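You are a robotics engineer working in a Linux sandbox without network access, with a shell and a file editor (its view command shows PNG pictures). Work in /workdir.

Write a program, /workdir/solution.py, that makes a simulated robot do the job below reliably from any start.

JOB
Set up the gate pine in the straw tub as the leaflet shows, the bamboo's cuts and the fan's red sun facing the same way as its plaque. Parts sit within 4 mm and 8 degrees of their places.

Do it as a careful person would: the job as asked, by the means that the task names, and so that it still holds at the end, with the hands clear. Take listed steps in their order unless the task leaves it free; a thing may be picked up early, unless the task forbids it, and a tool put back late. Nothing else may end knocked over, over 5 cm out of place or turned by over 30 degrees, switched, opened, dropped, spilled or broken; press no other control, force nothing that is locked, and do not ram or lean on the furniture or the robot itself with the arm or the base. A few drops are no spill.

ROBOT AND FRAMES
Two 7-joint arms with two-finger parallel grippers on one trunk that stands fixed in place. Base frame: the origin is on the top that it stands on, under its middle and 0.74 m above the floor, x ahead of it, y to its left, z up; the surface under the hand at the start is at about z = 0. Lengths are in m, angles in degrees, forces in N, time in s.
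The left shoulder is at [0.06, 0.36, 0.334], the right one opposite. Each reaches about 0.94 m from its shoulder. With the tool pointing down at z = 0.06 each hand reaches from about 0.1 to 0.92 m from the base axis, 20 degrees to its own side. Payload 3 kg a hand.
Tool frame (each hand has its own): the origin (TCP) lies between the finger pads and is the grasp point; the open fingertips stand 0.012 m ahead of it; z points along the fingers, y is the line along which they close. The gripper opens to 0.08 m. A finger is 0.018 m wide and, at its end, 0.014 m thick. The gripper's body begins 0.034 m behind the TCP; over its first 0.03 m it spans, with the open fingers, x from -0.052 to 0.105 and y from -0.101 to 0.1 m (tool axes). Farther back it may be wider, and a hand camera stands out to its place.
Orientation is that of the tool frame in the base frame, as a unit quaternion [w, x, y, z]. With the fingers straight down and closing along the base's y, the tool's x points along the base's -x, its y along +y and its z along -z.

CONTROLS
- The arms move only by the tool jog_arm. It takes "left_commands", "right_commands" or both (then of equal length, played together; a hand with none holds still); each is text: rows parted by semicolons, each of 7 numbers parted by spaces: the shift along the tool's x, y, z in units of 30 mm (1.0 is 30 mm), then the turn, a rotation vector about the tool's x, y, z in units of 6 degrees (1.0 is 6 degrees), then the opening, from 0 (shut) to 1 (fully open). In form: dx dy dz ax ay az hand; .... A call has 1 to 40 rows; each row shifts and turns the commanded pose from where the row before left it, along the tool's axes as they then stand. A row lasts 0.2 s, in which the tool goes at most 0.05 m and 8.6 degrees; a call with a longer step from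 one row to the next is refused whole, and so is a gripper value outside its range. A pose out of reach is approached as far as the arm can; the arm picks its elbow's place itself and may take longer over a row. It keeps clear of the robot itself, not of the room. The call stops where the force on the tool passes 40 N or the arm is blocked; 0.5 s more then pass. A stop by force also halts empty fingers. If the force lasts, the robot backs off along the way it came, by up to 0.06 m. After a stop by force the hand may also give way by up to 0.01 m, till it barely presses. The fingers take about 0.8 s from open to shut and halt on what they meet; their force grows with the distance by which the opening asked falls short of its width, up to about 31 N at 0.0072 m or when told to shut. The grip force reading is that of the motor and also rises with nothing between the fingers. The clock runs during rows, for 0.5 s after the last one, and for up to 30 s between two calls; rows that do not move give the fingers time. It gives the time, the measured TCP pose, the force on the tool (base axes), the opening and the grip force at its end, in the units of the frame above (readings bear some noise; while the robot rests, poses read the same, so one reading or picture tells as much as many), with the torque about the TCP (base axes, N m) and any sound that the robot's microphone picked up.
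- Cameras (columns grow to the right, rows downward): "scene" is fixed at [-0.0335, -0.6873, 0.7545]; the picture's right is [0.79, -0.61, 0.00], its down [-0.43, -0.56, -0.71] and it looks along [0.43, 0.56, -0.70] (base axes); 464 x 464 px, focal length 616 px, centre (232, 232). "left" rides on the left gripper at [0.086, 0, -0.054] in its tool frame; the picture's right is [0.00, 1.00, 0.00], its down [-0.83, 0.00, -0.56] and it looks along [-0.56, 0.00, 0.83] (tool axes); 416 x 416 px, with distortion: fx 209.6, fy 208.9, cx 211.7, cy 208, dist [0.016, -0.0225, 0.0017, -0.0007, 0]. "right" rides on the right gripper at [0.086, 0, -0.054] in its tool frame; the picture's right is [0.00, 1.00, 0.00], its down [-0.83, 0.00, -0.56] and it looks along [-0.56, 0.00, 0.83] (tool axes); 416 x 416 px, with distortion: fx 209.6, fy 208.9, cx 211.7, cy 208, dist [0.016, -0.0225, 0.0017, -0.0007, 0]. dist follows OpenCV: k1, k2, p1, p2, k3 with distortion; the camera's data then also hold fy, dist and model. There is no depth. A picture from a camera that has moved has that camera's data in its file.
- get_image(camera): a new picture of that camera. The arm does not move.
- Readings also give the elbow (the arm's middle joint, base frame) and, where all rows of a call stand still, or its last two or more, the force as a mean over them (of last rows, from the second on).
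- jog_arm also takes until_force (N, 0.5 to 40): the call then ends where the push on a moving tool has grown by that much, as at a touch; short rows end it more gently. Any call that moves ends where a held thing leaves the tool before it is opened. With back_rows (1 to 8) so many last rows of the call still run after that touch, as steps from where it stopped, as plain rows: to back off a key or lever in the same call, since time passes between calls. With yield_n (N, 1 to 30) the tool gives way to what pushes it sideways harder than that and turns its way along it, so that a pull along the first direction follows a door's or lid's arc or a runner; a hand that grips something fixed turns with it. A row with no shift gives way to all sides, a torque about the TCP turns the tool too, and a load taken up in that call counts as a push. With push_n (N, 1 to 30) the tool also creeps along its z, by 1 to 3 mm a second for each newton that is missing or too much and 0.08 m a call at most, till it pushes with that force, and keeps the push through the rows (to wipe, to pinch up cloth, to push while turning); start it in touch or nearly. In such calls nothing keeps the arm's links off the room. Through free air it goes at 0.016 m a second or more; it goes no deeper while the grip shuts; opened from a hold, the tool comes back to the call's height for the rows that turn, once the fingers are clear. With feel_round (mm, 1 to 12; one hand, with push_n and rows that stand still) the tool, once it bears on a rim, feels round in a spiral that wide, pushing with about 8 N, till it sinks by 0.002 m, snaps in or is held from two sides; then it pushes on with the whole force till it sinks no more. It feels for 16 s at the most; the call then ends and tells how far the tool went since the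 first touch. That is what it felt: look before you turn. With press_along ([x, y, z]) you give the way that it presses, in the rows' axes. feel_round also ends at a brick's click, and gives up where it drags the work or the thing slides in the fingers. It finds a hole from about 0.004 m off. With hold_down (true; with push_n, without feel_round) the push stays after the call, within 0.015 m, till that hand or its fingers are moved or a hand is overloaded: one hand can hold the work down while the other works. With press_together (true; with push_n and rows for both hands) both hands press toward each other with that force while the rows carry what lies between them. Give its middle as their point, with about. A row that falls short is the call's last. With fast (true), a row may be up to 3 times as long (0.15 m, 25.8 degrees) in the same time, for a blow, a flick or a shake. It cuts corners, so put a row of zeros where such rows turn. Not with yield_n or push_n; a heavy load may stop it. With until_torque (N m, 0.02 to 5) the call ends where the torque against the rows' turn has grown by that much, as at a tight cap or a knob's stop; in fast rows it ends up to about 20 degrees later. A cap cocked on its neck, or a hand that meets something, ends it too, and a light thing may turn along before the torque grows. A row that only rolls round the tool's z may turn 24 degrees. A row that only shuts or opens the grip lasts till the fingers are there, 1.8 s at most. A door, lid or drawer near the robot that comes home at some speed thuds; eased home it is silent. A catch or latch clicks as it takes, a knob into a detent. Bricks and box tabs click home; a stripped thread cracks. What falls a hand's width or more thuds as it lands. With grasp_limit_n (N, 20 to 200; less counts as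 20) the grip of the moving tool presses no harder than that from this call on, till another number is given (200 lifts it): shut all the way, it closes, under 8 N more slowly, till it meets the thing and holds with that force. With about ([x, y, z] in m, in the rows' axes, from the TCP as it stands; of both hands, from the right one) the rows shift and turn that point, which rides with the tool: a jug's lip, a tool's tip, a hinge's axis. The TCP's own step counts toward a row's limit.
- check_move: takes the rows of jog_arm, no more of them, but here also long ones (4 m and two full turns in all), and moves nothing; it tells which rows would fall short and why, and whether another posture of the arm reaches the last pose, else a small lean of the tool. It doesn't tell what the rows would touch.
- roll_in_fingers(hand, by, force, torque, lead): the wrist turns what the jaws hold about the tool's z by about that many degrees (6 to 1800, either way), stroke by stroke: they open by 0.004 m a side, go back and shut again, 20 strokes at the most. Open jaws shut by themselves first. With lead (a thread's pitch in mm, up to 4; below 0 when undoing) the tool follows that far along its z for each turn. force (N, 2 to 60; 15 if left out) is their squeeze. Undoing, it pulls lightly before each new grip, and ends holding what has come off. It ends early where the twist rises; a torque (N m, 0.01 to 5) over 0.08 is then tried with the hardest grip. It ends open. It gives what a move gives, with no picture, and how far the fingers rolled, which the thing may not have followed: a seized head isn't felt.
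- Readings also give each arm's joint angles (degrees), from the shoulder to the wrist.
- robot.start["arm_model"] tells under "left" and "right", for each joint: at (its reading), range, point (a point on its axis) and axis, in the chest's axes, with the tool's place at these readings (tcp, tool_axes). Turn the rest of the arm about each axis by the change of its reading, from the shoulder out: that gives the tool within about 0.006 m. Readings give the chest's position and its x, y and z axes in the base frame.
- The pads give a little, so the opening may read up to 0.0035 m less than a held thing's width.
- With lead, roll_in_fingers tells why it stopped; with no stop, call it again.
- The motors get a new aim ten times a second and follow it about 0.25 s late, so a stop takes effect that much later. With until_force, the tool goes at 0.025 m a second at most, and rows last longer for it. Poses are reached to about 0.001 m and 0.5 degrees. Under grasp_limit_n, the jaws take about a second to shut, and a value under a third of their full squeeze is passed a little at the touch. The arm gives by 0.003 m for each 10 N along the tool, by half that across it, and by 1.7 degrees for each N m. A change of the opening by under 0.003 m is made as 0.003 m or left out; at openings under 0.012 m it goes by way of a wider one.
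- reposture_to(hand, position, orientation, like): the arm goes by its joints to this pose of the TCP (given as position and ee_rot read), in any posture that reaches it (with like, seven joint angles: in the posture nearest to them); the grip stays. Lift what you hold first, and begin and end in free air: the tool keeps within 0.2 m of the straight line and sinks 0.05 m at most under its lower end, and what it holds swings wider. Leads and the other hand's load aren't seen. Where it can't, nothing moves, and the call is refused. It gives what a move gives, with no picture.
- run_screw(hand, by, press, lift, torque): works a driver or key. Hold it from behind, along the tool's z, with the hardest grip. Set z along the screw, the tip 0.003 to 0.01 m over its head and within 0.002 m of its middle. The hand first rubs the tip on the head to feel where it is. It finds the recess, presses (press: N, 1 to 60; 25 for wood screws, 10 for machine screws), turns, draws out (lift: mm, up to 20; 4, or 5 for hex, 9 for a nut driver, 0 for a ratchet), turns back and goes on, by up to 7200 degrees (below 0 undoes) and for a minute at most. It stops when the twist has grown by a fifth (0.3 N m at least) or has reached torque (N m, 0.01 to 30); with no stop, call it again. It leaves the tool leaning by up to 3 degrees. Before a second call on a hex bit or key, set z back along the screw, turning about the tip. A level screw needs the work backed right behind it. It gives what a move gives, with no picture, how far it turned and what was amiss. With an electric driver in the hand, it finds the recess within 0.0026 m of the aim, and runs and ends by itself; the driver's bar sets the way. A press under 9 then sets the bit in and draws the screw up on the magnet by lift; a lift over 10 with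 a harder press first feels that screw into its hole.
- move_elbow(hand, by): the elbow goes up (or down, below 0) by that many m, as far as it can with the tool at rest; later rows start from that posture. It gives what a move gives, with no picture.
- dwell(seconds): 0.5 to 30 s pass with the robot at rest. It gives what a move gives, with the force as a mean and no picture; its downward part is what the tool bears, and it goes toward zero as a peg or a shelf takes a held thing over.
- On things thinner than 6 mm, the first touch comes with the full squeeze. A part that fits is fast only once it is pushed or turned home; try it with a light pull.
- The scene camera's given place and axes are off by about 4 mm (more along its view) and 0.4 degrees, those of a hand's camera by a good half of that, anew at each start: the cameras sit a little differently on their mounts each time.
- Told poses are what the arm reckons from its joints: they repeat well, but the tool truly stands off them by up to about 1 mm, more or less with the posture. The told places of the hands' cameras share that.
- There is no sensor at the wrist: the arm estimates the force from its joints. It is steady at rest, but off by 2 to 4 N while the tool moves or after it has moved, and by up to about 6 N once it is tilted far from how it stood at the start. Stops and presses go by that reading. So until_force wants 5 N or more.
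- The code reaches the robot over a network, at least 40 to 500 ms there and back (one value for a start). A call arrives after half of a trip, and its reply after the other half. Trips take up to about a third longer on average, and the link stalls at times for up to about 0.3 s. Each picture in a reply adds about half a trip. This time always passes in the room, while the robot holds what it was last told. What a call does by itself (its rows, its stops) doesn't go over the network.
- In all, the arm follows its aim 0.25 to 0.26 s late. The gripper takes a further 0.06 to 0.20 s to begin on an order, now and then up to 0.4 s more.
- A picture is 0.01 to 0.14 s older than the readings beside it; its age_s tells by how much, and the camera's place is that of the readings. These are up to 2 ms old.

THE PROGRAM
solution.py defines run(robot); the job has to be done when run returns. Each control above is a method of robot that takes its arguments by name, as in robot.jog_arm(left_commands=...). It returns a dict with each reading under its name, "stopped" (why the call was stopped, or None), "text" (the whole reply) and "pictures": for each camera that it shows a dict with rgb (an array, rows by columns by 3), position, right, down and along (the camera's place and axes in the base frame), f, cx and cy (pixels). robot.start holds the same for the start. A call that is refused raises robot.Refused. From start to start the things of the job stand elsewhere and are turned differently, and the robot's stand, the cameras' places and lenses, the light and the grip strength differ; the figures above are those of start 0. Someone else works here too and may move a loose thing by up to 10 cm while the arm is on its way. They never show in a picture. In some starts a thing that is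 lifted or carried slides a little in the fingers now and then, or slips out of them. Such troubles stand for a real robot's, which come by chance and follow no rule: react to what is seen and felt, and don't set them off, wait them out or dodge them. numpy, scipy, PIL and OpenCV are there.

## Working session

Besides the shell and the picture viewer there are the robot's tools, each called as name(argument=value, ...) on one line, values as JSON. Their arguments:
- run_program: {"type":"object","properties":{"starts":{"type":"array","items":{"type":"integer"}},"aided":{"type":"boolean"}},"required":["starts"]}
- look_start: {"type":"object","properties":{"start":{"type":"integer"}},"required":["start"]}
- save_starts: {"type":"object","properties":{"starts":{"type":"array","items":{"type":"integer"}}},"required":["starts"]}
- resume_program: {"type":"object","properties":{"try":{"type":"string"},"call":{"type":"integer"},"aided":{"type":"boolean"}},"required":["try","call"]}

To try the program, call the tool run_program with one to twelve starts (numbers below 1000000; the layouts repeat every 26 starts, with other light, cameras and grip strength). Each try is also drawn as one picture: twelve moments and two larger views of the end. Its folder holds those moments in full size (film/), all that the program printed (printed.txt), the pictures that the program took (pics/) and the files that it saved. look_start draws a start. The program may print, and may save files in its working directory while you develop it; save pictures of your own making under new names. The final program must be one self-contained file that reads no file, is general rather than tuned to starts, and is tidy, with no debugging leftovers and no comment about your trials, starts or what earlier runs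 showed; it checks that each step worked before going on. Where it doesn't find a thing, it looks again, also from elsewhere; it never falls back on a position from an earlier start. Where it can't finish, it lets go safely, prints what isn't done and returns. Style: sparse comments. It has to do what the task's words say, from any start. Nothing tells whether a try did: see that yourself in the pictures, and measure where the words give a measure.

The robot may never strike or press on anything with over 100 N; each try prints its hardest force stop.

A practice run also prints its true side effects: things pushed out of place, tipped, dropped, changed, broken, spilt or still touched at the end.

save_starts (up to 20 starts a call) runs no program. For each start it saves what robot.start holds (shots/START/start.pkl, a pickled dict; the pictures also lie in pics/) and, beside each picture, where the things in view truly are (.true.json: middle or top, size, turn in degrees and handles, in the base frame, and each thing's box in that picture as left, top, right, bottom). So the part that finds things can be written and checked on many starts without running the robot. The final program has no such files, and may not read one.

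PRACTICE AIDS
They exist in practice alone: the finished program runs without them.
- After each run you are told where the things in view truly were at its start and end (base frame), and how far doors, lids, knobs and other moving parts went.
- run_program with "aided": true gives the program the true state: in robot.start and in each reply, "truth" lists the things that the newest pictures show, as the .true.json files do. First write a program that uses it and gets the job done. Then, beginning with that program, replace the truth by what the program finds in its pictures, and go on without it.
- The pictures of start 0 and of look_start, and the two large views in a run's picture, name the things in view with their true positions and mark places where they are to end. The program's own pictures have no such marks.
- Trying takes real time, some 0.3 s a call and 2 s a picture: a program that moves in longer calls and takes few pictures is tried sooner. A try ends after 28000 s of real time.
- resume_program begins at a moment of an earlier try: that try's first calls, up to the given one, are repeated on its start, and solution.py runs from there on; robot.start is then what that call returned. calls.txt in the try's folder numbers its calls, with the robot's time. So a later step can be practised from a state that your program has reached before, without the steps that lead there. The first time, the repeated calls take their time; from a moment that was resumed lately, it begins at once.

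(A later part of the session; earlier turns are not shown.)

run_program(starts=[424,425,426,427,428,429,430,431,432,433,434,435])

```text
start 424: the program ran to its end; ended at 2050 s after 815 calls; force stops 0; side effects: none; picture: runs/038_start424/film.png
truly, at the start (base frame, m): straw tub middle [0.38, 0.006, 0.038], turned 108.0 degrees; tall bamboo pole middle [0.387, 0.262, 0.125], turned -54.0 degrees; medium bamboo pole middle [0.388, 0.207, 0.108], turned -129.0 degrees; short bamboo pole middle [0.386, 0.317, 0.09], turned -69.0 degrees; straw rope ring middle [0.19, 0.27, 0.007], turned 26.0 degrees; pine sprig middle [0.403, -0.141, 0.019], turned -134.0 degrees; pine sprig middle [0.47, -0.398, 0.019], turned 60.0 degrees; berry sprig middle [0.472, -0.283, 0.018], turned -103.0 degrees; ornamental cabbage middle [0.146, -0.068, 0.014], turned -164.0 degrees; gold fan middle [0.36, -0.32, 0.069], turned -115.0 degrees; leaflet middle [0.663, 0.009, 0.133], turned -93.0 degrees; pole stand middle [0.387, 0.262, 0.02], turned -89.0 degrees; sprig stand middle [0.32, -0.25, 0.021], turned -90.0 degrees; clay flower pot middle [0.66, 0.53, 0.07], turned -90.0 degrees; twine ball middle [0.66, -0.51, 0.035], turned -90.0 degrees
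truly, at the end (base frame, m): straw tub middle [0.38, 0.006, 0.038], turned 108.0 degrees; tall bamboo pole middle [0.357, -0.001, 0.147], turned 108.0 degrees; medium bamboo pole middle [0.392, -0.007, 0.13], turned 110.0 degrees; short bamboo pole middle [0.383, 0.024, 0.112], turned 108.0 degrees; straw rope ring middle [0.378, 0.005, 0.082], turned 113.0 degrees; pine sprig middle [0.337, 0.06, 0.108], turned -57.0 degrees; pine sprig middle [0.375, -0.065, 0.108], turned -128.0 degrees; berry sprig middle [0.433, -0.037, 0.091], turned 117.0 degrees; ornamental cabbage middle [0.444, 0.026, 0.078], turned 88.0 degrees; gold fan middle [0.398, 0.073, 0.093], turned 108.0 degrees
The gate pine is set up.

start 425: the program ran to its end; ended at 2072 s after 894 calls; force stops 0; side effects: none; picture: runs/038_start425/film.png
truly, at the start (base frame, m): straw tub middle [0.337, 0.18, 0.038], turned -92.0 degrees; tall bamboo pole middle [0.455, 0.456, 0.125], turned -60.0 degrees; medium bamboo pole middle [0.45, 0.402, 0.108], turned -135.0 degrees; short bamboo pole middle [0.46, 0.511, 0.09], turned -75.0 degrees; straw rope ring middle [0.323, 0.378, 0.007], turned -89.0 degrees; pine sprig middle [0.177, 0.296, 0.019], turned 178.0 degrees; pine sprig middle [0.179, -0.011, 0.019], turned -154.0 degrees; berry sprig middle [0.483, 0.21, 0.018], turned 11.0 degrees; ornamental cabbage middle [0.087, 0.146, 0.014], turned 79.0 degrees; twine ball middle [0.66, -0.31, 0.035], turned -90.0 degrees; pole stand middle [0.455, 0.456, 0.02], turned -95.0 degrees; clay flower pot middle [0.66, 0.73, 0.07], turned -90.0 degrees; leaflet middle [0.656, 0.285, 0.133], turned -83.0 degrees
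truly, at the end (base frame, m): straw tub middle [0.337, 0.18, 0.038], turned -92.0 degrees; tall bamboo pole middle [0.362, 0.178, 0.147], turned -93.0 degrees; medium bamboo pole middle [0.33, 0.196, 0.13], turned -92.0 degrees; short bamboo pole middle [0.328, 0.162, 0.112], turned -92.0 degrees; straw rope ring middle [0.339, 0.179, 0.082], turned 6.0 degrees; pine sprig middle [0.359, 0.113, 0.108], turned 151.0 degrees; pine sprig middle [0.366, 0.244, 0.108], turned -51.0 degrees; berry sprig middle [0.302, 0.238, 0.091], turned 24.0 degrees; ornamental cabbage middle [0.269, 0.182, 0.078], turned 103.0 degrees; gold fan middle [0.298, 0.124, 0.093], turned -91.0 degrees
The gate pine is set up.

start 426: the program ran to its end; ended at 1794 s after 789 calls; force stops 0; side effects: none; picture: runs/038_start426/film.png
truly, at the start (base frame, m): straw tub middle [0.415, 0.067, 0.038], turned -1.0 degrees; tall bamboo pole middle [0.423, 0.328, 0.125], turned -31.0 degrees; medium bamboo pole middle [0.445, 0.278, 0.108], turned -106.0 degrees; short bamboo pole middle [0.401, 0.379, 0.09], turned -46.0 degrees; straw rope ring middle [0.211, 0.271, 0.007], turned -132.0 degrees; pine sprig middle [0.208, -0.227, 0.018], turned 154.0 degrees; pine sprig middle [0.351, -0.319, 0.019], turned 120.0 degrees; berry sprig middle [0.165, 0.106, 0.018], turned 127.0 degrees; ornamental cabbage middle [0.221, -0.114, 0.015], turned -149.0 degrees; gold fan middle [0.36, -0.22, 0.069], turned -115.0 degrees; pole stand middle [0.423, 0.328, 0.02], turned -66.0 degrees; leaflet middle [0.663, 0.121, 0.133], turned -86.0 degrees; clay flower pot middle [0.66, 0.63, 0.07], turned -90.0 degrees; sprig stand middle [0.32, -0.15, 0.021], turned -90.0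 degrees; twine ball middle [0.66, -0.41, 0.035], turned -90.0 degrees
truly, at the end (base frame, m): straw tub middle [0.415, 0.067, 0.038], turned -1.0 degrees; tall bamboo pole middle [0.415, 0.092, 0.147], turned 0.0 degrees; medium bamboo pole middle [0.398, 0.06, 0.13], turned -1.0 degrees; short bamboo pole middle [0.433, 0.059, 0.112], turned -1.0 degrees; straw rope ring middle [0.416, 0.069, 0.082], turned -21.0 degrees; pine sprig middle [0.349, 0.095, 0.108], turned 39.0 degrees; pine sprig middle [0.481, 0.093, 0.108], turned 117.0 degrees; berry sprig middle [0.359, 0.032, 0.091], turned 70.0 degrees; ornamental cabbage middle [0.415, -0.001, 0.078], turned -156.0 degrees; gold fan middle [0.471, 0.029, 0.093], turned -1.0 degrees
the fan has moved
The gate pine is set up.

start 427: the program ran to its end; ended at 1741 s after 686 calls; force stops 0; side effects: none; picture: runs/038_start427/film.png
truly, at the start (base frame, m): straw tub middle [0.359, 0.016, 0.038], turned -87.0 degrees; tall bamboo pole middle [0.424, 0.234, 0.125], turned -76.0 degrees; medium bamboo pole middle [0.404, 0.182, 0.108], turned -151.0 degrees; short bamboo pole middle [0.444, 0.285, 0.09], turned -91.0 degrees; straw rope ring middle [0.168, 0.177, 0.007], turned 125.0 degrees; pine sprig middle [0.459, -0.136, 0.019], turned 115.0 degrees; pine sprig middle [0.161, -0.192, 0.019], turned 167.0 degrees; berry sprig middle [0.132, 0.006, 0.018], turned 143.0 degrees; ornamental cabbage middle [0.414, -0.221, 0.037], turned -94.0 degrees; gold fan middle [0.399, -0.346, 0.069], turned -104.0 degrees; pole stand middle [0.424, 0.234, 0.02], turned -111.0 degrees; leaflet middle [0.654, 0.013, 0.133], turned -92.0 degrees; clay flower pot middle [0.66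, 0.53, 0.07], turned -90.0 degrees; sprig stand middle [0.347, -0.285, 0.021], turned -79.0 degrees
truly, at the end (base frame, m): straw tub middle [0.359, 0.016, 0.038], turned -87.0 degrees; tall bamboo pole middle [0.383, 0.018, 0.147], turned -87.0 degrees; medium bamboo pole middle [0.35, 0.033, 0.13], turned -87.0 degrees; short bamboo pole middle [0.352, 0.0, 0.112], turned -86.0 degrees; straw rope ring middle [0.36, 0.017, 0.082], turned 78.0 degrees; pine sprig middle [0.387, -0.049, 0.108], turned -159.0 degrees; pine sprig middle [0.382, 0.083, 0.108], turned -28.0 degrees; berry sprig middle [0.132, 0.006, 0.018], turned 143.0 degrees; ornamental cabbage middle [0.414, -0.221, 0.037], turned -94.0 degrees; gold fan middle [0.064, 0.056, 0.005], turned -1.0 degrees
the fan slipped out of the right hand
no grip for the fan
no grip for the fan
no grip for the fan
no grip for the fan
no grip for the fan
no grip for the fan
no grip for the fan
Not done: fan, cabbage, berry

start 428: the program ran to its end; ended at 1755 s after 776 calls; force stops 0; side effects: none; picture: runs/038_start428/film.png
truly, at the start (base frame, m): straw tub middle [0.347, -0.01, 0.038], turned -90.0 degrees; tall bamboo pole middle [0.34, 0.252, 0.125], turned -52.0 degrees; medium bamboo pole middle [0.343, 0.197, 0.108], turned -127.0 degrees; short bamboo pole middle [0.338, 0.307, 0.09], turned -67.0 degrees; straw rope ring middle [0.146, 0.151, 0.007], turned 103.0 degrees; pine sprig middle [0.481, -0.011, 0.019], turned 159.0 degrees; pine sprig middle [0.186, -0.258, 0.019], turned -156.0 degrees; berry sprig middle [0.165, -0.061, 0.018], turned -170.0 degrees; ornamental cabbage middle [0.376, -0.423, 0.014], turned -102.0 degrees; gold fan middle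 [0.427, -0.291, 0.069], turned -112.0 degrees; leaflet middle [0.645, -0.018, 0.133], turned -91.0 degrees; twine ball middle [0.66, -0.51, 0.035], turned -90.0 degrees; sprig stand middle [0.383, -0.223, 0.021], turned -87.0 degrees; pole stand middle [0.34, 0.252, 0.02], turned -87.0 degrees
truly, at the end (base frame, m): straw tub middle [0.347, -0.01, 0.038], turned -90.0 degrees; tall bamboo pole middle [0.371, -0.009, 0.147], turned -90.0 degrees; medium bamboo pole middle [0.338, 0.008, 0.13], turned -89.0 degrees; short bamboo pole middle [0.34, -0.027, 0.112], turned -89.0 degrees; straw rope ring middle [0.349, -0.01, 0.082], turned 96.0 degrees; pine sprig middle [0.374, 0.056, 0.108], turned 8.0 degrees; pine sprig middle [0.374, -0.075, 0.108], turned -121.0 degrees; berry sprig middle [0.31, 0.047, 0.091], turned -90.0 degrees; ornamental cabbage middle [0.28, -0.01, 0.078], turned 63.0 degrees; gold fan middle [0.309, -0.067, 0.093], turned -89.0 degrees
The gate pine is set up.

start 429: the program ran to its end; ended at 1642 s after 751 calls; force stops 0; side effects: none; picture: runs/038_start429/film.png
truly, at the start (base frame, m): straw tub middle [0.38, 0.01, 0.038], turned -95.0 degrees; tall bamboo pole middle [0.411, 0.25, 0.125], turned -30.0 degrees; medium bamboo pole middle [0.435, 0.2, 0.108], turned -105.0 degrees; short bamboo pole middle [0.388, 0.299, 0.09], turned -45.0 degrees; straw rope ring middle [0.132, 0.154, 0.007], turned -30.0 degrees; pine sprig middle [0.502, -0.295, 0.019], turned 4.0 degrees; berry sprig middle [0.154, 0.061, 0.018], turned -93.0 degrees; ornamental cabbage middle [0.401, -0.181, 0.037], turned 124.0 degrees; gold fan middle [0.36, -0.32, 0.069], turned -115.0 degrees; twine ball middle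 [0.66, -0.51, 0.035], turned -90.0 degrees; leaflet middle [0.65, 0.06, 0.133], turned -86.0 degrees; sprig stand middle [0.32, -0.25, 0.021], turned -90.0 degrees; pole stand middle [0.411, 0.25, 0.02], turned -65.0 degrees
truly, at the end (base frame, m): straw tub middle [0.38, 0.01, 0.038], turned -95.0 degrees; tall bamboo pole middle [0.405, 0.007, 0.147], turned -95.0 degrees; medium bamboo pole middle [0.374, 0.028, 0.13], turned -97.0 degrees; short bamboo pole middle [0.37, -0.007, 0.112], turned -99.0 degrees; straw rope ring middle [0.384, 0.01, 0.082], turned 171.0 degrees; pine sprig middle [0.413, 0.074, 0.108], turned -107.0 degrees; pine sprig middle [0.401, -0.058, 0.108], turned -135.0 degrees; berry sprig middle [0.35, 0.069, 0.091], turned 9.0 degrees; ornamental cabbage middle [0.313, 0.016, 0.078], turned -111.0 degrees; gold fan middle [0.338, -0.043, 0.093], turned -96.0 degrees
The gate pine is set up.

start 430: the program ran to its end; ended at 1732 s after 774 calls; force stops 0; side effects: none; picture: runs/038_start430/film.png
truly, at the start (base frame, m): straw tub middle [0.38, 0.099, 0.038], turned 95.0 degrees; tall bamboo pole middle [0.369, 0.332, 0.125], turned -71.0 degrees; medium bamboo pole middle [0.353, 0.28, 0.108], turned -146.0 degrees; short bamboo pole middle [0.384, 0.385, 0.09], turned -86.0 degrees; straw rope ring middle [0.187, 0.252, 0.007], turned -35.0 degrees; pine sprig middle [0.153, 0.036, 0.019], turned 74.0 degrees; pine sprig middle [0.432, -0.333, 0.019], turned -91.0 degrees; berry sprig middle [0.106, -0.199, 0.018], turned -13.0 degrees; ornamental cabbage middle [0.403, -0.086, 0.014], turned 174.0 degrees; gold fan middle [0.36, -0.22, 0.069], turned -115.0 degrees; leaflet middle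 [0.648, 0.079, 0.133], turned -94.0 degrees; sprig stand middle [0.32, -0.15, 0.021], turned -90.0 degrees; twine ball middle [0.66, -0.41, 0.035], turned -90.0 degrees; pole stand middle [0.369, 0.332, 0.02], turned -106.0 degrees; clay flower pot middle [0.66, 0.63, 0.07], turned -90.0 degrees
truly, at the end (base frame, m): straw tub middle [0.38, 0.099, 0.038], turned 95.0 degrees; tall bamboo pole middle [0.355, 0.097, 0.147], turned 95.0 degrees; medium bamboo pole middle [0.389, 0.083, 0.13], turned 95.0 degrees; short bamboo pole middle [0.387, 0.116, 0.112], turned 95.0 degrees; straw rope ring middle [0.377, 0.099, 0.082], turned -31.0 degrees; pine sprig middle [0.348, 0.164, 0.108], turned -43.0 degrees; pine sprig middle [0.357, 0.03, 0.108], turned -136.0 degrees; berry sprig middle [0.421, 0.045, 0.091], turned 94.0 degrees; ornamental cabbage middle [0.447, 0.105, 0.078], turned -105.0 degrees; gold fan middle [0.412, 0.16, 0.093], turned 96.0 degrees
The gate pine is set up.

start 431: the program ran to its end; ended at 1710 s after 820 calls; force stops 0; side effects: none; picture: runs/038_start431/film.png
truly, at the start (base frame, m): straw tub middle [0.386, 0.111, 0.038], turned 6.0 degrees; tall bamboo pole middle [0.403, 0.354, 0.125], turned -65.0 degrees; medium bamboo pole middle [0.394, 0.3, 0.108], turned -140.0 degrees; short bamboo pole middle [0.412, 0.409, 0.09], turned -80.0 degrees; straw rope ring middle [0.132, 0.2, 0.007], turned -95.0 degrees; pine sprig middle [0.153, 0.063, 0.019], turned 66.0 degrees; pine sprig middle [0.143, -0.169, 0.018], turned -157.0 degrees; berry sprig middle [0.143, -0.082, 0.017], turned 96.0 degrees; ornamental cabbage middle [0.515, -0.059, 0.014], turned -38.0 degrees; leaflet middle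 [0.621, 0.232, 0.133], turned -86.0 degrees; pole stand middle [0.403, 0.354, 0.02], turned -100.0 degrees; clay flower pot middle [0.66, 0.63, 0.07], turned -90.0 degrees; sprig stand middle [0.32, -0.15, 0.021], turned -90.0 degrees; twine ball middle [0.66, -0.41, 0.035], turned -90.0 degrees
truly, at the end (base frame, m): straw tub middle [0.386, 0.111, 0.038], turned 6.0 degrees; tall bamboo pole middle [0.383, 0.136, 0.147], turned 11.0 degrees; medium bamboo pole middle [0.37, 0.102, 0.13], turned 5.0 degrees; short bamboo pole middle [0.403, 0.105, 0.112], turned 5.0 degrees; straw rope ring middle [0.384, 0.115, 0.082], turned -49.0 degrees; pine sprig middle [0.449, 0.144, 0.108], turned -31.0 degrees; pine sprig middle [0.319, 0.133, 0.108], turned 150.0 degrees; berry sprig middle [0.333, 0.069, 0.091], turned 121.0 degrees; ornamental cabbage middle [0.393, 0.044, 0.078], turned 159.0 degrees; gold fan middle [0.447, 0.08, 0.093], turned 6.0 degrees
the right arm did not get through: stopped in row 15 (right hand): the force on the tool changed by as much as was asked; the commanded pose now lies on the row's line, as far along as the tool got
The gate pine is set up.

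start 432: the program ran to its end; ended at 2018 s after 819 calls; force stops 0; side effects: none; picture: runs/038_start432/film.png
truly, at the start (base frame, m): straw tub middle [0.347, -0.11, 0.038], turned -90.0 degrees; tall bamboo pole middle [0.433, 0.12, 0.125], turned -33.0 degrees; medium bamboo pole middle [0.454, 0.069, 0.108], turned -108.0 degrees; short bamboo pole middle [0.412, 0.171, 0.09], turned -48.0 degrees; straw rope ring middle [0.168, 0.153, 0.007], turned -102.0 degrees; pine sprig middle [0.176, -0.015, 0.019], turned 111.0 degrees; pine sprig middle [0.476, -0.087, 0.019], turned 1.0 degrees; berry sprig middle [0.208, -0.406, 0.018], turned -29.0 degrees; ornamental cabbage middle [0.196, -0.261, 0.014], turned -119.0 degrees; gold fan middle [0.463, -0.38, 0.069], turned -90.0 degrees; leaflet middle [0.662, -0.021, 0.133], turned -84.0 degrees; pole stand middle [0.433, 0.12, 0.02], turned -68.0 degrees; sprig stand middle [0.398, -0.333, 0.021], turned -65.0 degrees; clay flower pot middle [0.66, 0.43, 0.07], turned -90.0 degrees
truly, at the end (base frame, m): straw tub middle [0.347, -0.11, 0.038], turned -90.0 degrees; tall bamboo pole middle [0.372, -0.111, 0.147], turned -90.0 degrees; medium bamboo pole middle [0.34, -0.093, 0.13], turned -90.0 degrees; short bamboo pole middle [0.339, -0.128, 0.112], turned -90.0 degrees; straw rope ring middle [0.349, -0.109, 0.082], turned 118.0 degrees; pine sprig middle [0.375, -0.045, 0.108], turned -22.0 degrees; pine sprig middle [0.373, -0.177, 0.108], turned -138.0 degrees; berry sprig middle [0.31, -0.053, 0.091], turned 175.0 degrees; ornamental cabbage middle [0.28, -0.11, 0.078], turned 75.0 degrees; gold fan middle [0.309, -0.167, 0.093], turned -90.0 degrees
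The gate pine is set up.

start 433: the program ran to its end; ended at 1896 s after 788 calls; force stops 0; side effects: none; picture: runs/038_start433/film.png
truly, at the start (base frame, m): straw tub middle [0.381, -0.023, 0.038], turned 5.0 degrees; tall bamboo pole middle [0.316, 0.198, 0.125], turned -44.0 degrees; medium bamboo pole middle [0.327, 0.144, 0.108], turned -119.0 degrees; short bamboo pole middle [0.305, 0.252, 0.09], turned -59.0 degrees; straw rope ring middle [0.163, 0.162, 0.007], turned 116.0 degrees; pine sprig middle [0.147, -0.018, 0.019], turned 114.0 degrees; pine sprig middle [0.15, -0.098, 0.019], turned -30.0 degrees; berry sprig middle [0.246, -0.114, 0.018], turned -61.0 degrees; ornamental cabbage middle [0.421, -0.261, 0.015], turned 72.0 degrees; gold fan middle [0.321, -0.325, 0.069], turned -113.0 degrees; leaflet middle [0.604, -0.011, 0.133], turned -91.0 degrees; clay flower pot middle [0.61, 0.53, 0.07], turned -90.0 degrees; twine ball middle [0.61, -0.51, 0.035], turned -90.0 degrees; pole stand middle [0.316, 0.198, 0.02], turned -79.0 degrees; sprig stand middle [0.279, -0.256, 0.021], turned -88.0 degrees
truly, at the end (base frame, m): straw tub middle [0.381, -0.023, 0.038], turned 5.0 degrees; tall bamboo pole middle [0.378, 0.002, 0.147], turned 5.0 degrees; medium bamboo pole middle [0.364, -0.032, 0.13], turned 7.0 degrees; short bamboo pole middle [0.398, -0.029, 0.112], turned 6.0 degrees; straw rope ring middle [0.381, -0.02, 0.082], turned 124.0 degrees; pine sprig middle [0.313, -0.002, 0.108], turned 45.0 degrees; pine sprig middle [0.444, 0.011, 0.108], turned -11.0 degrees; berry sprig middle [0.327, -0.064, 0.091], turned 109.0 degrees; ornamental cabbage middle [0.387, -0.09, 0.078], turned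 36.0 degrees; gold fan middle [0.441, -0.054, 0.093], turned 5.0 degrees
The gate pine is set up.

start 434: the program ran to its end; ended at 1672 s after 717 calls; force stops 0; side effects: none; picture: runs/038_start434/film.png
truly, at the start (base frame, m): straw tub middle [0.181, -0.036, 0.038], turned 84.0 degrees; tall bamboo pole middle [0.371, 0.223, 0.125], turned -54.0 degrees; medium bamboo pole middle [0.372, 0.168, 0.108], turned -129.0 degrees; short bamboo pole middle [0.369, 0.278, 0.09], turned -69.0 degrees; straw rope ring middle [0.132, 0.162, 0.007], turned -95.0 degrees; pine sprig middle [0.537, -0.215, 0.019], turned 175.0 degrees; pine sprig middle [0.423, -0.452, 0.019], turned 85.0 degrees; berry sprig middle [0.386, -0.038, 0.018], turned 31.0 degrees; ornamental cabbage middle [0.461, -0.352, 0.014], turned -78.0 degrees; gold fan middle [0.347, -0.33, 0.069], turned -117.0 degrees; leaflet middle [0.588, 0.113, 0.133], turned -88.0 degrees; twine ball middle [0.66, -0.51, 0.035], turned -90.0 degrees; pole stand middle [0.371, 0.223, 0.02], turned -89.0 degrees; sprig stand middle [0.309, -0.259, 0.021], turned -92.0 degrees
truly, at the end (base frame, m): straw tub middle [0.181, -0.036, 0.038], turned 84.0 degrees; tall bamboo pole middle [0.157, -0.033, 0.147], turned 84.0 degrees; medium bamboo pole middle [0.187, -0.055, 0.13], turned 88.0 degrees; short bamboo pole middle [0.19, -0.02, 0.112], turned 84.0 degrees; straw rope ring middle [0.18, -0.036, 0.082], turned 110.0 degrees; pine sprig middle [0.149, -0.097, 0.108], turned 37.0 degrees; pine sprig middle [0.161, 0.032, 0.108], turned -11.0 degrees; berry sprig middle [0.211, -0.096, 0.091], turned 163.0 degrees; ornamental cabbage middle [0.248, -0.044, 0.078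], turned -120.0 degrees; gold fan middle [0.224, 0.017, 0.093], turned 84.0 degrees
The gate pine is set up.

start 435: the program ran to its end; ended at 2063 s after 844 calls; force stops 0; side effects: none; picture: runs/038_start435/film.png
truly, at the start (base frame, m): straw tub middle [0.384, 0.011, 0.038], turned 93.0 degrees; tall bamboo pole middle [0.322, 0.267, 0.125], turned -29.0 degrees; medium bamboo pole middle [0.346, 0.218, 0.108], turned -104.0 degrees; short bamboo pole middle [0.298, 0.317, 0.09], turned -44.0 degrees; straw rope ring middle [0.145, 0.206, 0.007], turned -127.0 degrees; pine sprig middle [0.458, -0.351, 0.019], turned -17.0 degrees; pine sprig middle [0.186, -0.216, 0.019], turned 180.0 degrees; berry sprig middle [0.16, -0.027, 0.018], turned 139.0 degrees; ornamental cabbage middle [0.438, -0.166, 0.014], turned 171.0 degrees; gold fan middle [0.355, -0.322, 0.069], turned -112.0 degrees; leaflet middle [0.64, 0.011, 0.133], turned -94.0 degrees; clay flower pot middle [0.66, 0.53, 0.07], turned -90.0 degrees; pole stand middle [0.322, 0.267, 0.02], turned -64.0 degrees; sprig stand middle [0.311, -0.255, 0.021], turned -87.0 degrees; twine ball middle [0.66, -0.51, 0.035], turned -90.0 degrees
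truly, at the end (base frame, m): straw tub middle [0.384, 0.011, 0.038], turned 93.0 degrees; tall bamboo pole middle [0.359, 0.01, 0.147], turned 94.0 degrees; medium bamboo pole middle [0.393, -0.005, 0.13], turned 92.0 degrees; short bamboo pole middle [0.392, 0.028, 0.112], turned 94.0 degrees; straw rope ring middle [0.383, 0.011, 0.082], turned -26.0 degrees; pine sprig middle [0.354, 0.075, 0.108], turned -73.0 degrees; pine sprig middle [0.36, -0.056, 0.108], turned -177.0 degrees; berry sprig middle [0.425, -0.045, 0.091], turned -91.0 degrees; ornamental cabbage middle [0.451, 0.014, 0.078], turned 97.0 degrees; gold fan middle [0.418, 0.07, 0.093], turned 93.0 degrees
no view of the pine
no way to push the ring
The gate pine is set up.
```

```bash
cd /workdir; ls runs/038_start427 runs/038_start427/film; wc -l runs/038_start427/calls.txt; ls runs/038_start427/pics | tail -5; cp solution.py /workdir/solution_038_final.py
```

```text
runs/038_start427:
calls.txt
film
film.png
pics
printed.txt
solution.py

runs/038_start427/film:
00_0s.png
01_44s.png
02_95s.png
03_194s.png
04_278s.png
05_404s.png
06_557s.png
07_772s.png
08_1012s.png
09_1247s.png
10_1485s.png
11_1741s.png
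683 runs/038_start427/calls.txt
732_right.png
736_right.json
736_right.png
741_right.json
741_right.png
```

View /workdir/runs/038_start427/film.png

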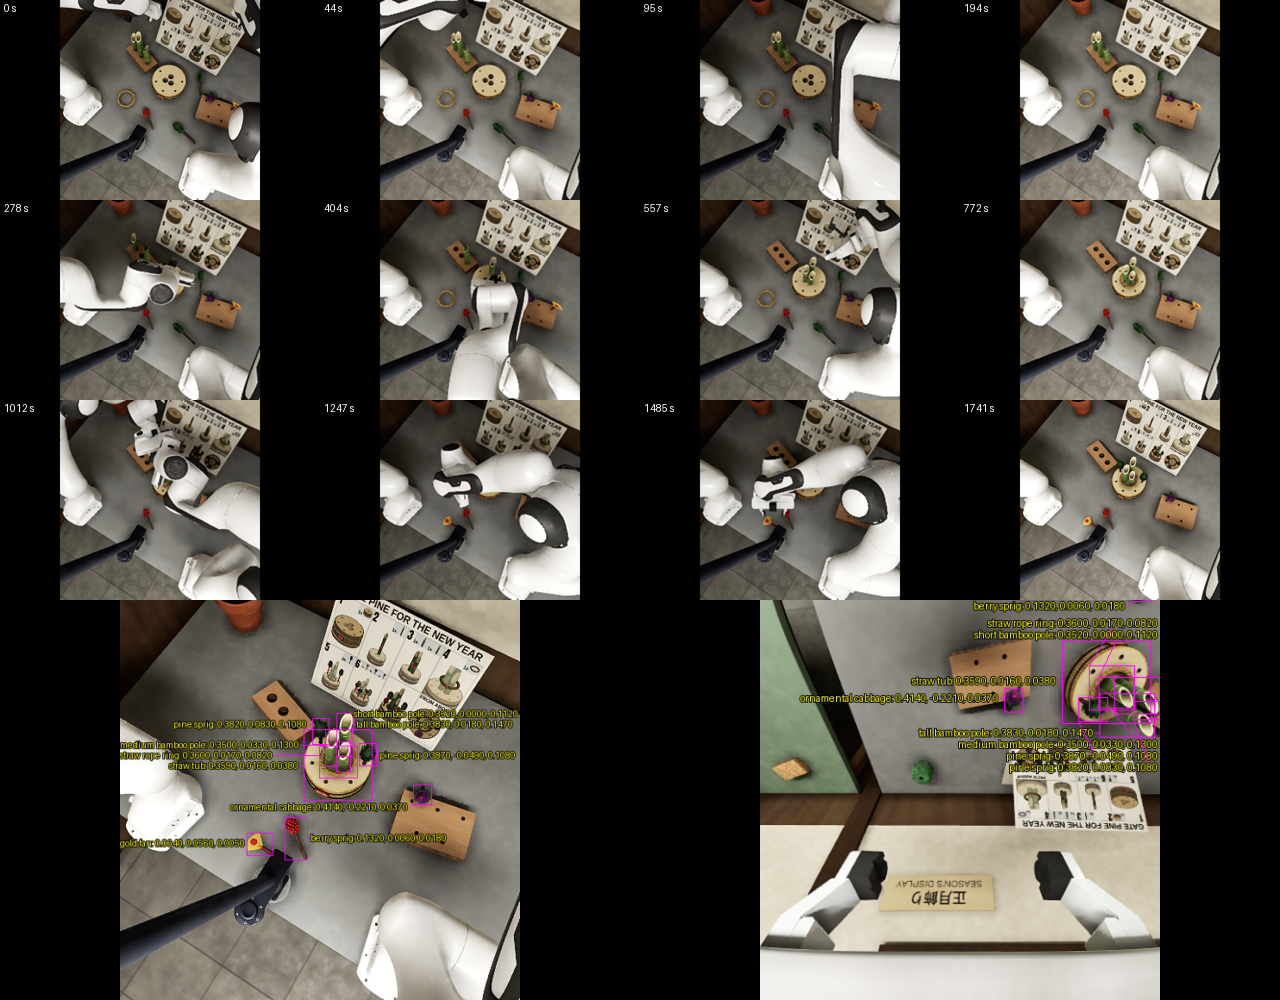

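```bash
cd /workdir; cat src/f_grasp.py
```

```text
# ---------------------------------------------------------------- planning grips

APPROACH, RETREAT, HOVER = 0.065, 0.035, 0.015
GAPE, LOOSE = 0.014, 0.008
HANDOVER_PRICE, SNUG_PRICE, DROP_PRICE, DEAR = 3.0, 2.0, 60.0, 14.0
SNUG, SHOVE = 0.45, 0.035
RING_TILT = 20 * DEG

# Tool poses in the part's frame, by style and by turn about the part's axis.
Grips = namedtuple("Grips", "poses width cost")
Way = namedtuple("Way", "arm grip width start track price")
Relay = namedtuple("Relay", "posture way price")


def price_of(plan):
    return plan.price if plan else np.inf


def reaching(point, lean, roll, short, tilt=0):
    """The tool pose that stops short of the point, leaning from straight above towards +x."""
    return back(pose(point, rot(1, (lean + 180) * DEG) @ rot(2, roll * DEG) @ rot(1, tilt * DEG)), short)


def grip_styles(part):
    """Rows of: pose, width between the fingers, cost for each turn."""
    def style(point, lean, roll, short, width, cost=0.0, tilt=0):
        return reaching(point, lean, roll, short, tilt), width, cost + 0 * TURN_ANGLES

    kind = part.kind
    if kind == "ring":
        for lean, roll, tilt in product((0, 90), (90, -90), (-20, 0, 20)):
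            yield style(RING_RADIUS * X, lean, roll, 0.004 if lean else 0.0075, 2 * ROPE_RADIUS, abs(tilt) / 20, tilt)
    elif kind in POLES:
        whole = POLES[kind]
        heights = np.r_[whole - 0.031, np.arange(whole - CUT_HEIGHT, 0.02, -0.022)]
        for height, lean, roll in product(heights, (25, 38, 50, 64, 77, 90, 110), (0, 180)):
            reach = whole - CUT_HEIGHT / 2 * (1 + abs(np.cos(TURN_ANGLES))) - height
            cost = np.where(reach > 0.002, 0.4 * (reach < 0.008), np.inf)
            yield style(height * Z, lean, roll, 0.004 * (lean > 60), 2 * POLE_RADIUS, cost)
    else:
        for height, lean, roll in product(np.arange(part.stem - 0.01, 0.009, -0.012), range(60, 136, 15), (0, 180)):
            yield style(height * Z, lean, roll, 0.003, 2 * STEM_RADIUS, 0.2)
            if height < 0.03 or height > part.stem - 0.02 or kind == "fan":
                yield style(height * Z, lean, roll, 0.0075, 2 * STEM_RADIUS, 1.0)
    if kind == "fan":
        flat = np.where(abs(np.sin(TURN_ANGLES)) < 0.01, 0, np.inf)
        for lean, roll, short in product(range(0, 91, 15), (0, 180), (0.003, 0.014)):
            cost = flat if lean > 40 or short < 0.01 else np.inf
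            yield style((FAN_LENGTH - 0.016) * Z, lean, roll, short, BLADE, cost)
    if kind in SPRIGS:
        stem, whole, radius = SPRIGS[kind]
        middle, half = (stem + whole) / 2 * Z, (whole - stem) / 2
        for lean, roll in product((15, 30, 42, 54, 66, 78, 90, 110), (0, 180)):
            yield style(middle, lean, roll, 0.002, 2 * radius, 0.6)
        for skew, roll, tilt in product((-58, -44, -28, 28, 44, 58), (0, 180), (0, 13, 26)):
            extra = max(half - radius, 0) * abs(np.sin(skew * DEG))
            yield style(middle, 90, roll + skew, 0.002, 2 * (radius + extra), 1.5 + (extra / 0.0023) ** 2, tilt)


def all_grips(part):
    poses, width, cost = map(np.array, zip(*grip_styles(part)))
    poses, width = TURNS @ poses[:, None], np.repeat(width[:, None], len(TURNS), 1)
    cost[hand_gap(poses, width + LOOSE, part.shape) < 0.0025] = np.inf
    keep = np.isfinite(cost).any(1)
    return Grips(poses[keep], width[keep], cost[keep])


def pinch(room):
    """The price of having little room."""
    return np.where(room > 0.002, 5 * np.maximum(1 - room / 0.014, 0) ** 2, np.inf)


def crowding(grips, grip, width):
    """The price of having one hand at each of the grips while the other has the given one."""
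    live = np.isfinite(grips.cost)
    poses, widths = grips.poses[live], grips.width[live] + GAPE
    room = np.min([hand_gap(back(poses, by), widths, moved(back(grip, own), hand_solids(width + GAPE)))
                   for by, own in ((0, 0), (0.025, 0), (0, 0.025))], axis=0)
    apart = angle_between(poses[:, :3, 2], grip[:3, 2])
    price = np.full(live.shape, np.inf)
    price[live] = pinch(room) + np.maximum(110 * DEG - apart, 0)
    return price


def any_turn(price, part):
    return np.broadcast_to(price.min(1, keepdims=True), price.shape) if part.round else price


def cheapest(price, count):
    """Indices of some cheap grips that are not much alike."""
    price = price.copy()
    for _ in range(count):
        style, turn = np.unravel_index(price.argmin(), price.shape)
        if np.isinf(price[style, turn]):
            break
        yield style, turn
        price[style, np.cos(TURN_ANGLES - TURN_ANGLES[turn])[:price.shape[1]] > 0.8] += 2
        price[style, turn] = np.inf
        price[max(style - 4, 0):style + 5] += 0.4


class Options:
    """One track of straight tool moves for each grip; tracks are priced roughly and checked on demand."""

    def __init__(self, arm, grips, tracks, gapes, solids, body, leeway, graze):
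        self.arm, self.grips, self.gapes, self.solids = arm, grips, gapes, solids
        self.tracks = tracks.reshape(len(tracks), -1, 4, 4)
        self.ways = {}
        live = np.flatnonzero(np.isfinite(grips.cost))
        room = np.full(len(live), 0.05)
        for step in np.argsort(self.tracks[:, 0, 2, 3]):
            tools, widths = self.tracks[step, live], grips.width.flat[live] + gapes[step]
            ends = 0.01 * leeway ** 2 if step in (0, len(tracks) - 1) else 0
            room = np.minimum(room, hand_gap(tools, widths, solids[1:] + arm.base) - ends + graze)
            good = (room > 0.002) & (hand_gap(tools, widths, solids[:1]) > 0.0002)
            live, room = live[good], room[good]
        self.cost = np.full(grips.cost.size, np.inf)
        tools, widths = self.tracks[[0, len(tracks) // 2]][:, live], grips.width.flat[live]
        berth, leave = (hand_gap(tools, widths, robot).min(0) for robot in (body, arm.guard))
        self.cost[live] = grips.cost.flat[live] + pinch(room) + 90 * np.maximum(0.04 - berth, 0) + 5 * (leave < 0.004)
        q, index = arm.postures(self.tracks[len(tracks) // 2, live], 20 * DEG)
        price = np.full(grips.cost.size, np.inf)
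        np.minimum.at(price, live[index], self.posture_cost(q, arm.link_room(q, solids)))
        self.price = (price + self.cost).reshape(grips.cost.shape)

    def posture_cost(self, q, room):
        return self.arm.price(q) + np.where(room > 0.012, 100 * np.maximum(0.035 - room, 0), np.inf)

    def way(self, index):
        """The checked way for a grip, or None; its price is put right."""
        k = np.ravel_multi_index(index, self.price.shape)
        if k not in self.ways:
            arm, track, width = self.arm, self.tracks[:, k], self.grips.width[index]
            hand = hand_balls(width + GAPE)
            q = now = arm.postures(track[:1])[0]
            price = np.zeros(len(q))
            for step in range(len(track)):
                if not len(q):
                    break
                path, good = arm.follow(now, between(track[max(step - 1, 0)], track[step], 0.025, 8 * DEG))
                now = path[-1]
                room = np.minimum(arm.link_room(now, self.solids), arm.own_room(now, hand))
                price = np.maximum(price, self.posture_cost(now, room))
                q, now, price = (v[good & np.isfinite(price)] for v in (q, now, price))
            self.price[index] = total = price.min(initial=np.inf) + self.cost[k]
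            self.ways[k] = Way(arm, self.grips.poses[index], width, q[price.argmin()], track, total) if len(q) else None
        return self.ways[k]

    def best(self, extra=0.0):
        """Index of the cheapest grip that holds up, or None."""
        for _ in range(200):
            total = self.price + extra
            index = np.unravel_index(total.argmin(), total.shape)
            if np.isinf(total[index]):
                break
            known = np.ravel_multi_index(index, total.shape) in self.ways
            if self.way(index) and known:
                return index
        return None

    def best_way(self):
        index = self.best()
        return None if index is None else self.way(index)


def cheapest_way(options):
    return min((some.best_way() for some in options), key=price_of)


class Planner(Watcher):
    leeway = 1.0  # scales the straight ways in and out
    graze = 0.0  # by how much the hand may come closer to things than otherwise
    passes = 0  # handovers of the part in work

    def options(self, arm, part, grips, tracks, gapes):
        solids = self.obstacles(arm, [part, *self.riders(part)], REST)
        return Options(arm, grips, np.array(tracks), gapes, solids, self.body, self.leeway, self.graze)

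    def pick_options(self, arm, part, grips):
        tools, k = part.pose @ grips.poses, self.leeway
        upright = part.pose[2, 2] > 0.9 and part.kind != "ring"
        rise = part.pose[:3, 2] * 0.06 if upright else k * 0.07 * Z
        level = abs(tools[..., 2, 2:3]) < 0.7
        first = shifted(back(tools, np.where(level[..., 0], RETREAT + k * 0.01, k * APPROACH)), level * k * 0.03 * Z)
        tracks = (first, back(tools, k * RETREAT), back(tools, k * 0.015), tools,
                  shifted(tools, rise / 2), shifted(tools, rise))
        return self.options(arm, part, grips, tracks, [GAPE] * 4 + [0] * 2)

    def seat(self, part):
        return self.tub.pose @ pose(HOLES[part.hole] - part.depth * Z)

    def place_options(self, arm, part, grips):
        """The ring goes down over the poles and ends tipped, since one finger is under it."""
        solids, seat, k = self.obstacles(arm, [part], REST), self.seat(part), self.leeway
        seated = level = seat @ grips.poses
        if part.kind == "ring":
            tips = to_matrix(RING_TILT * np.cross(unit(place(grips.poses) * [1, 1, 0]), Z))
            seated = seat @ pose(RING_RADIUS * np.sin(RING_TILT) * Z, tips) @ grips.poses
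            above = shifted(level, axes(seat) @ [0, 0.006, max(POLES.values()) - HOLE_DEPTH + HOVER])
            aside = shifted(above, k * 0.025 * Z)
        else:
            above = shifted(level, (HOLE_DEPTH + HOVER) * Z)
            aside = shifted(above, axes(seat) @ (k ** 2 * 0.022 * unit(HOLES[part.hole] * [1, 1, 0]) + k * 0.025 * Z))
        live, drop = np.isfinite(grips.cost), np.zeros(grips.cost.shape)
        heights, opened = np.arange(0, 0.021 if k == 1 else 0.026, 0.005), grips.width[live] + LOOSE
        room = np.array([hand_gap(shifted(seated[live], h * Z), opened, solids) for h in heights])
        if part.kind == "fan":  # its blade must not come down on the fingers
            caught = [hand_gap(shifted(grips.poses[live], h * Z), opened, part.shape) < 0.003 for h in heights]
            room[1:][np.logical_or.accumulate(caught[1:])] = -1
        drop[live] = heights[(DROP_PRICE * heights[:, None] + pinch(room + self.graze)).argmin(0)]
        tools = shifted(seated, drop[..., None] * Z)
        fall, turn = place(tools) - place(above), to_vector(axes(tools) @ flip(axes(above)))
        down = [pose(place(above) + t * fall, to_matrix(t * turn) @ axes(above)) for t in (0, 0.33, 0.66)]
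        out = -tools[..., :3, 2]
        out = np.where(place(grips.poses)[..., 2:] > part.stem, unit(out + 1.5 * Z), out)
        away = [shifted(tools, out * by) for by in (0, 0.015, max(k * RETREAT, 0.025))]
        tracks = aside, *down, *away, shifted(away[-1], k ** 2 * 0.025 * Z)
        grips = grips._replace(cost=grips.cost + DROP_PRICE * drop)
        return self.options(arm, part, grips, tracks, [0] * 4 + [LOOSE] * 4)

    def worth(self, part, grips, places, arm, relays):
        """For each grip of the arm, the price of placing the part from it with so many handovers at most."""
        for _ in range(4):
            for index in list(cheapest(places[arm].price, 5)):
                places[arm].way(index)
        price = places[arm].price
        if relays:
            onward = self.worth(part, grips, places, self.other(arm), relays - 1)
            for index in cheapest(onward[:, :1] if part.round else onward, 6):
                relay = crowding(grips, grips.poses[index], grips.width[index]) + onward[index]
                price = np.minimum(price, relay + HANDOVER_PRICE + grips.cost)
        return any_turn(price, part)

    def plan_pick(self, part):
        """The pick that leads to the part's place most easily, with the price of it all."""
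        grips = all_grips(part)
        picks = {arm: self.pick_options(arm, part, grips) for arm in self.arms}
        places = {arm: self.place_options(arm, part, grips) for arm in self.arms}
        best = None
        for relays, arm in itertools.product(range(3), self.arms):
            if price_of(best) < 2 + HANDOVER_PRICE * relays:
                break
            worth = self.worth(part, grips, places, arm, relays)
            for _ in range(40):
                index = picks[arm].best(worth)
                if index is None or relays:
                    break
                before = worth[index]
                places[arm].way((index[0], places[arm].price[index[0]].argmin()) if part.round else index)
                worth = any_turn(places[arm].price, part).copy()
                if worth[index] <= before:
                    break
            if index is not None and picks[arm].price[index] + worth[index] < price_of(best):
                best = picks[arm].way(index)._replace(price=picks[arm].price[index] + worth[index])
        return best

    def snugly(self, plan, subject, dear):
        """Makes the plan, with less leeway if that is what it takes."""
        self.leeway = 1.0
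        roomy = plan(subject)
        if price_of(roomy) > dear:
            self.leeway = SNUG
            snug = plan(subject)
            if price_of(snug) + SNUG_PRICE < price_of(roomy):
                return snug
        self.leeway = 1.0
        return roomy

    def plan_fetch(self, part):
        return self.snugly(self.plan_pick, part, DEAR)

    def hardship(self, part):
        """The prices of the easiest pick of the part and of the easiest way into its place, added."""
        grips, total = all_grips(part), 0
        for options in (self.pick_options, self.place_options):
            if np.isfinite(total):
                total += price_of(cheapest_way(options(arm, part, grips) for arm in self.arms))
        return total

    def plan_place(self, arm, angles=np.arange(0, 360, 5) * DEG):
        poses = spin(angles if arm.held.round else [0]) @ arm.grip[None, None]
        grips = Grips(poses, np.full(poses.shape[:2], arm.span), np.zeros(poses.shape[:2]))
        return self.place_options(arm, arm.held, grips).best_way()

    def plan_descent(self, arm):
        """The way down for the part as it now sits in the hand. If it can't be turned, the hand may brush others."""
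        angles = heading(inverse(self.tub.pose) @ arm.held.pose) + np.array([0, -4, 4]) * DEG
        way = self.plan_place(arm, angles)
        if way is None and not arm.held.round:
            self.graze = 0.0045
            way = self.plan_place(arm)
            self.graze = 0.0
        return way

    def plan_onward(self, arm):
        """The way of the held part into its place, or a handover if that is better."""
        way = self.plan_place(arm)
        return min(way, self.plan_handover(arm), key=price_of) if price_of(way) > 6 and self.passes < 7 else way

    def plan_put_down(self, arm, n=3000):
        """A way to lay the held part on a free spot of the table."""
        part, (yaw, tilt, roll) = arm.held, RNG.uniform(-np.pi, np.pi, (3, n))
        R = rot(2, yaw) @ rot(0, (part.kind != "ring") * np.pi / 2 + tilt / 7) @ rot(2, roll)
        poses = pose(RNG.uniform((0.2, -0.5, 0), (0.55, 0.5, 0), (n, 3)), R) @ pose(-part.token)
        balls = balls_of(part.shape)
        heights = apply(poses, balls[:, :3])[..., 2] - balls[:, 3]
        poses = shifted(poses, (0.002 - heights.min(-1, keepdims=True)) * Z)
        free = gap(poses, balls, self.obstacles(arm, [part], REST)[1:]) > 0.04
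        cost = np.where(free, 40 * np.ptp(heights, axis=-1), np.inf)
        tools = poses[None] @ arm.grip
        tracks = shifted(tools, 0.06 * Z), tools, back(tools, 0.02), shifted(back(tools, RETREAT), 0.03 * Z)
        grips = Grips(np.broadcast_to(arm.grip, tools.shape), np.full((1, n), arm.span), cost[None])
        return self.options(arm, part, grips, tracks, [0] + [GAPE] * 3).best_way()

    def plan_nudge(self, ring, short):
        """A way to push the ring towards its place with the tips of the shut fingers, stopping short by so much."""
        off, outward = (place(ring.pose) - place(self.seat(ring))) * [1, 1, 0], TURNS[:, :3, 0]
        push = outward @ off
        touches = np.array([pose(0.0035 * rot(1, (lean - 90) * DEG) @ Z)
                            @ reaching(RING_RADIUS * X, lean, roll, ROPE_RADIUS + 0.0125)
                            for lean, roll in product((48, 58, 68, 77), (0, 180))])
        tools = pose(place(self.seat(ring)) + off + 0.001 * Z) @ TURNS @ touches[:, None]
        cost = np.where(push > 0.5 * length(off), 1500 * length(off - push[:, None] * outward), np.inf)
        near = shifted(tools, (short + 0.005) * outward)
        far = shifted(back(near, RETREAT), 0.02 * Z)
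        tracks = far, near, shifted(tools, (short - push)[:, None] * outward), near, far
        return self.plan_push(ring, tracks, np.tile(cost, (len(tools), 1)))

    def plan_shove(self, thing, push, n=1500):
        """A way to push the thing by so much over the table, with the tips of the shut fingers."""
        balls, riders = balls_of(thing.solids()), self.riders(thing)
        others = self.surroundings([thing, *riders])[1:] + self.body
        free = gap(pose(np.linspace(0, 1, 6)[:, None] * push), balls, others)
        if free.min() < min(free[0], 0.004) - 0.001:
            return None
        glance, yaw, lean, roll = RNG.uniform([-15, 0, 0, 0], [15, 360, 75, 360], (n, 4)).T * DEG
        target = RNG.choice(balls, n)
        tips = target[:, :3] - (target[:, 3:] + 0.018) * (rot(2, glance * thing.loose) @ unit(push))
        tips[:, 2] = np.maximum(tips[:, 2], 0.003 + 0.016 * np.sin(lean))
        tools, shut = back(pose(tips, rot(2, yaw) @ rot(1, np.pi - lean) @ rot(2, roll)), 0.012), np.zeros(n)
        touch, above = (hand_gap(back(tools, by), shut, thing.solids()) for by in (0, 0.02))
        spared = np.minimum(gap(tools, BODY_BALLS, thing.solids()),
                            hand_gap(tools, shut, [s for t in riders for s in t.solids()]))
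        good = (touch > 0.003) & (touch < 0.011) & (above > 0.003) & (spared > 0.012)
        lever = target[:, :3] - apply(thing.pose, thing.token[None])
        askew = abs(np.cross(unit(push), lever)[:, 2])
        cost = np.where(good, 2 * abs(glance) + 100 * askew + 30 * length(lever), np.inf)
        far, end = back(tools, APPROACH), shifted(tools, push + touch[:, None] * unit(push))
        tracks = np.array([far, tools, end, shifted(tools, push), shifted(far, push)])
        return self.plan_push(thing, tracks[:, None], cost[None] - cost.min() if good.any() else cost[None])

    def plan_room(self, part, things):
        """Of these things, the one to push so that the part is easier to handle, and the way; or None twice."""
        self.leeway, best = SNUG, (np.inf, None, None)
        now = self.hardship(part)
        for thing, yaw, far in itertools.product(things, range(0, 360, 20), (SHOVE, 2 * SHOVE, 3.5 * SHOVE)):
            push, stood = far * rot(2, yaw * DEG) @ X, thing.pose
            way = self.plan_shove(thing, push) if thing.loose or far == SHOVE else None
            if way:
                self.shift(thing, shifted(stood, push))
                then = self.hardship(part)
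                self.shift(thing, stood)
                price = then + way.price / 3 + 15 * far + 4 * (thing is not part)
                if then < now - 1 and price < best[0]:
                    best = price, thing, way
        return best[1:]

    def plan_push(self, thing, tracks, cost):
        grips = Grips(tracks[1], np.zeros(cost.shape), cost)
        return cheapest_way(self.options(arm, thing, grips, tracks, [0] * 5) for arm in self.arms)

    def plan_handover(self, giver):
        """The giver's posture and the taker's way for passing the part on towards its place."""
        part, taker = giver.held, self.other(giver)
        grips = all_grips(part)
        places = {arm: self.place_options(arm, part, grips) for arm in self.arms}
        crowded, best = crowding(grips, giver.grip, giver.span) + HANDOVER_PRICE, None
        for relays in range(3):
            if price_of(best) < 6 + (HANDOVER_PRICE + 1.5 * self.passes) * (relays + 1):
                break
            crowded += 1.5 * self.passes
            price = crowded + self.worth(part, grips, places, taker, relays)
            candidates = list(cheapest(price, 8))
            for index in candidates if not relays else ():
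                last = (index[0], places[taker].price[index[0]].argmin()) if part.round else index
                price[index] = crowded[index] + price_of(places[taker].way(last))
            for index in sorted(candidates, key=price.__getitem__):
                found = price[index] < price_of(best) and self.meeting(giver, taker, grips.poses[index])
                if found:
                    way = Way(taker, grips.poses[index], grips.width[index], found[1], None, 0)
                    best = Relay(found[0], way, price[index])
        return best

    def meeting(self, giver, taker, taking):
        """Postures of both arms, in free air, from which the taker can close in on its grip."""
        grip = giver.grip
        across = unit(grip[:3, 2] - taking[:3, 2])
        level = unit(np.cross(across, np.eye(3)[np.argmin(abs(across))]))
        x, z, swing, yaw = product((0.36, 0.48), (0.4, 0.48), range(0, 360, 20), (-30, 0, 30)).T
        R = rot(2, (yaw + 90 * giver.side - 90) * DEG) @ rot(1, swing * DEG) \
            @ np.array([np.cross(across, level), across, level])
        where = pose(np.c_[x, 0 * x, z], R) @ pose(-(place(grip) + place(taking)) / 2)
        hand, best = hand_balls(0.05), []
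        for arm, tools in ((giver, where @ grip), (taker, back(where @ taking, APPROACH))):
            solids = self.surroundings([giver.held]) + self.other(arm).base
            q, index = arm.postures(tools, 20 * DEG)
            price = arm.price(q)
            price[(gap(tools, hand, solids)[index] < 0.04) | (arm.link_room(q, solids) < 0.04)] = np.inf
            least, posture = np.full(len(tools), np.inf), np.zeros((len(tools), 7))
            order = np.argsort(-price)
            least[index[order]], posture[index[order]] = price[order], q[order]
            best.append((least, posture))
        total = best[0][0] + best[1][0]
        for k in np.argsort(total)[:12]:
            if np.isinf(total[k]):
                break
            give, take = best[0][1][k], best[1][1][k]
            path, near = taker.follow(take, between(back(where[k] @ taking, APPROACH), where[k] @ taking, 0.025, 1))
            away = giver.follow(give, between(where[k] @ grip, back(where[k] @ grip, APPROACH), 0.025, 1))[1]
            apart = min(taker.link_room(path, giver.solids(give)).min(), giver.link_room(give, taker.solids(path[-1])))
            if near and away and min(apart, giver.own_room(give, hand), taker.own_room(take, hand)) > 0.025:
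                return give, take
        return None
```

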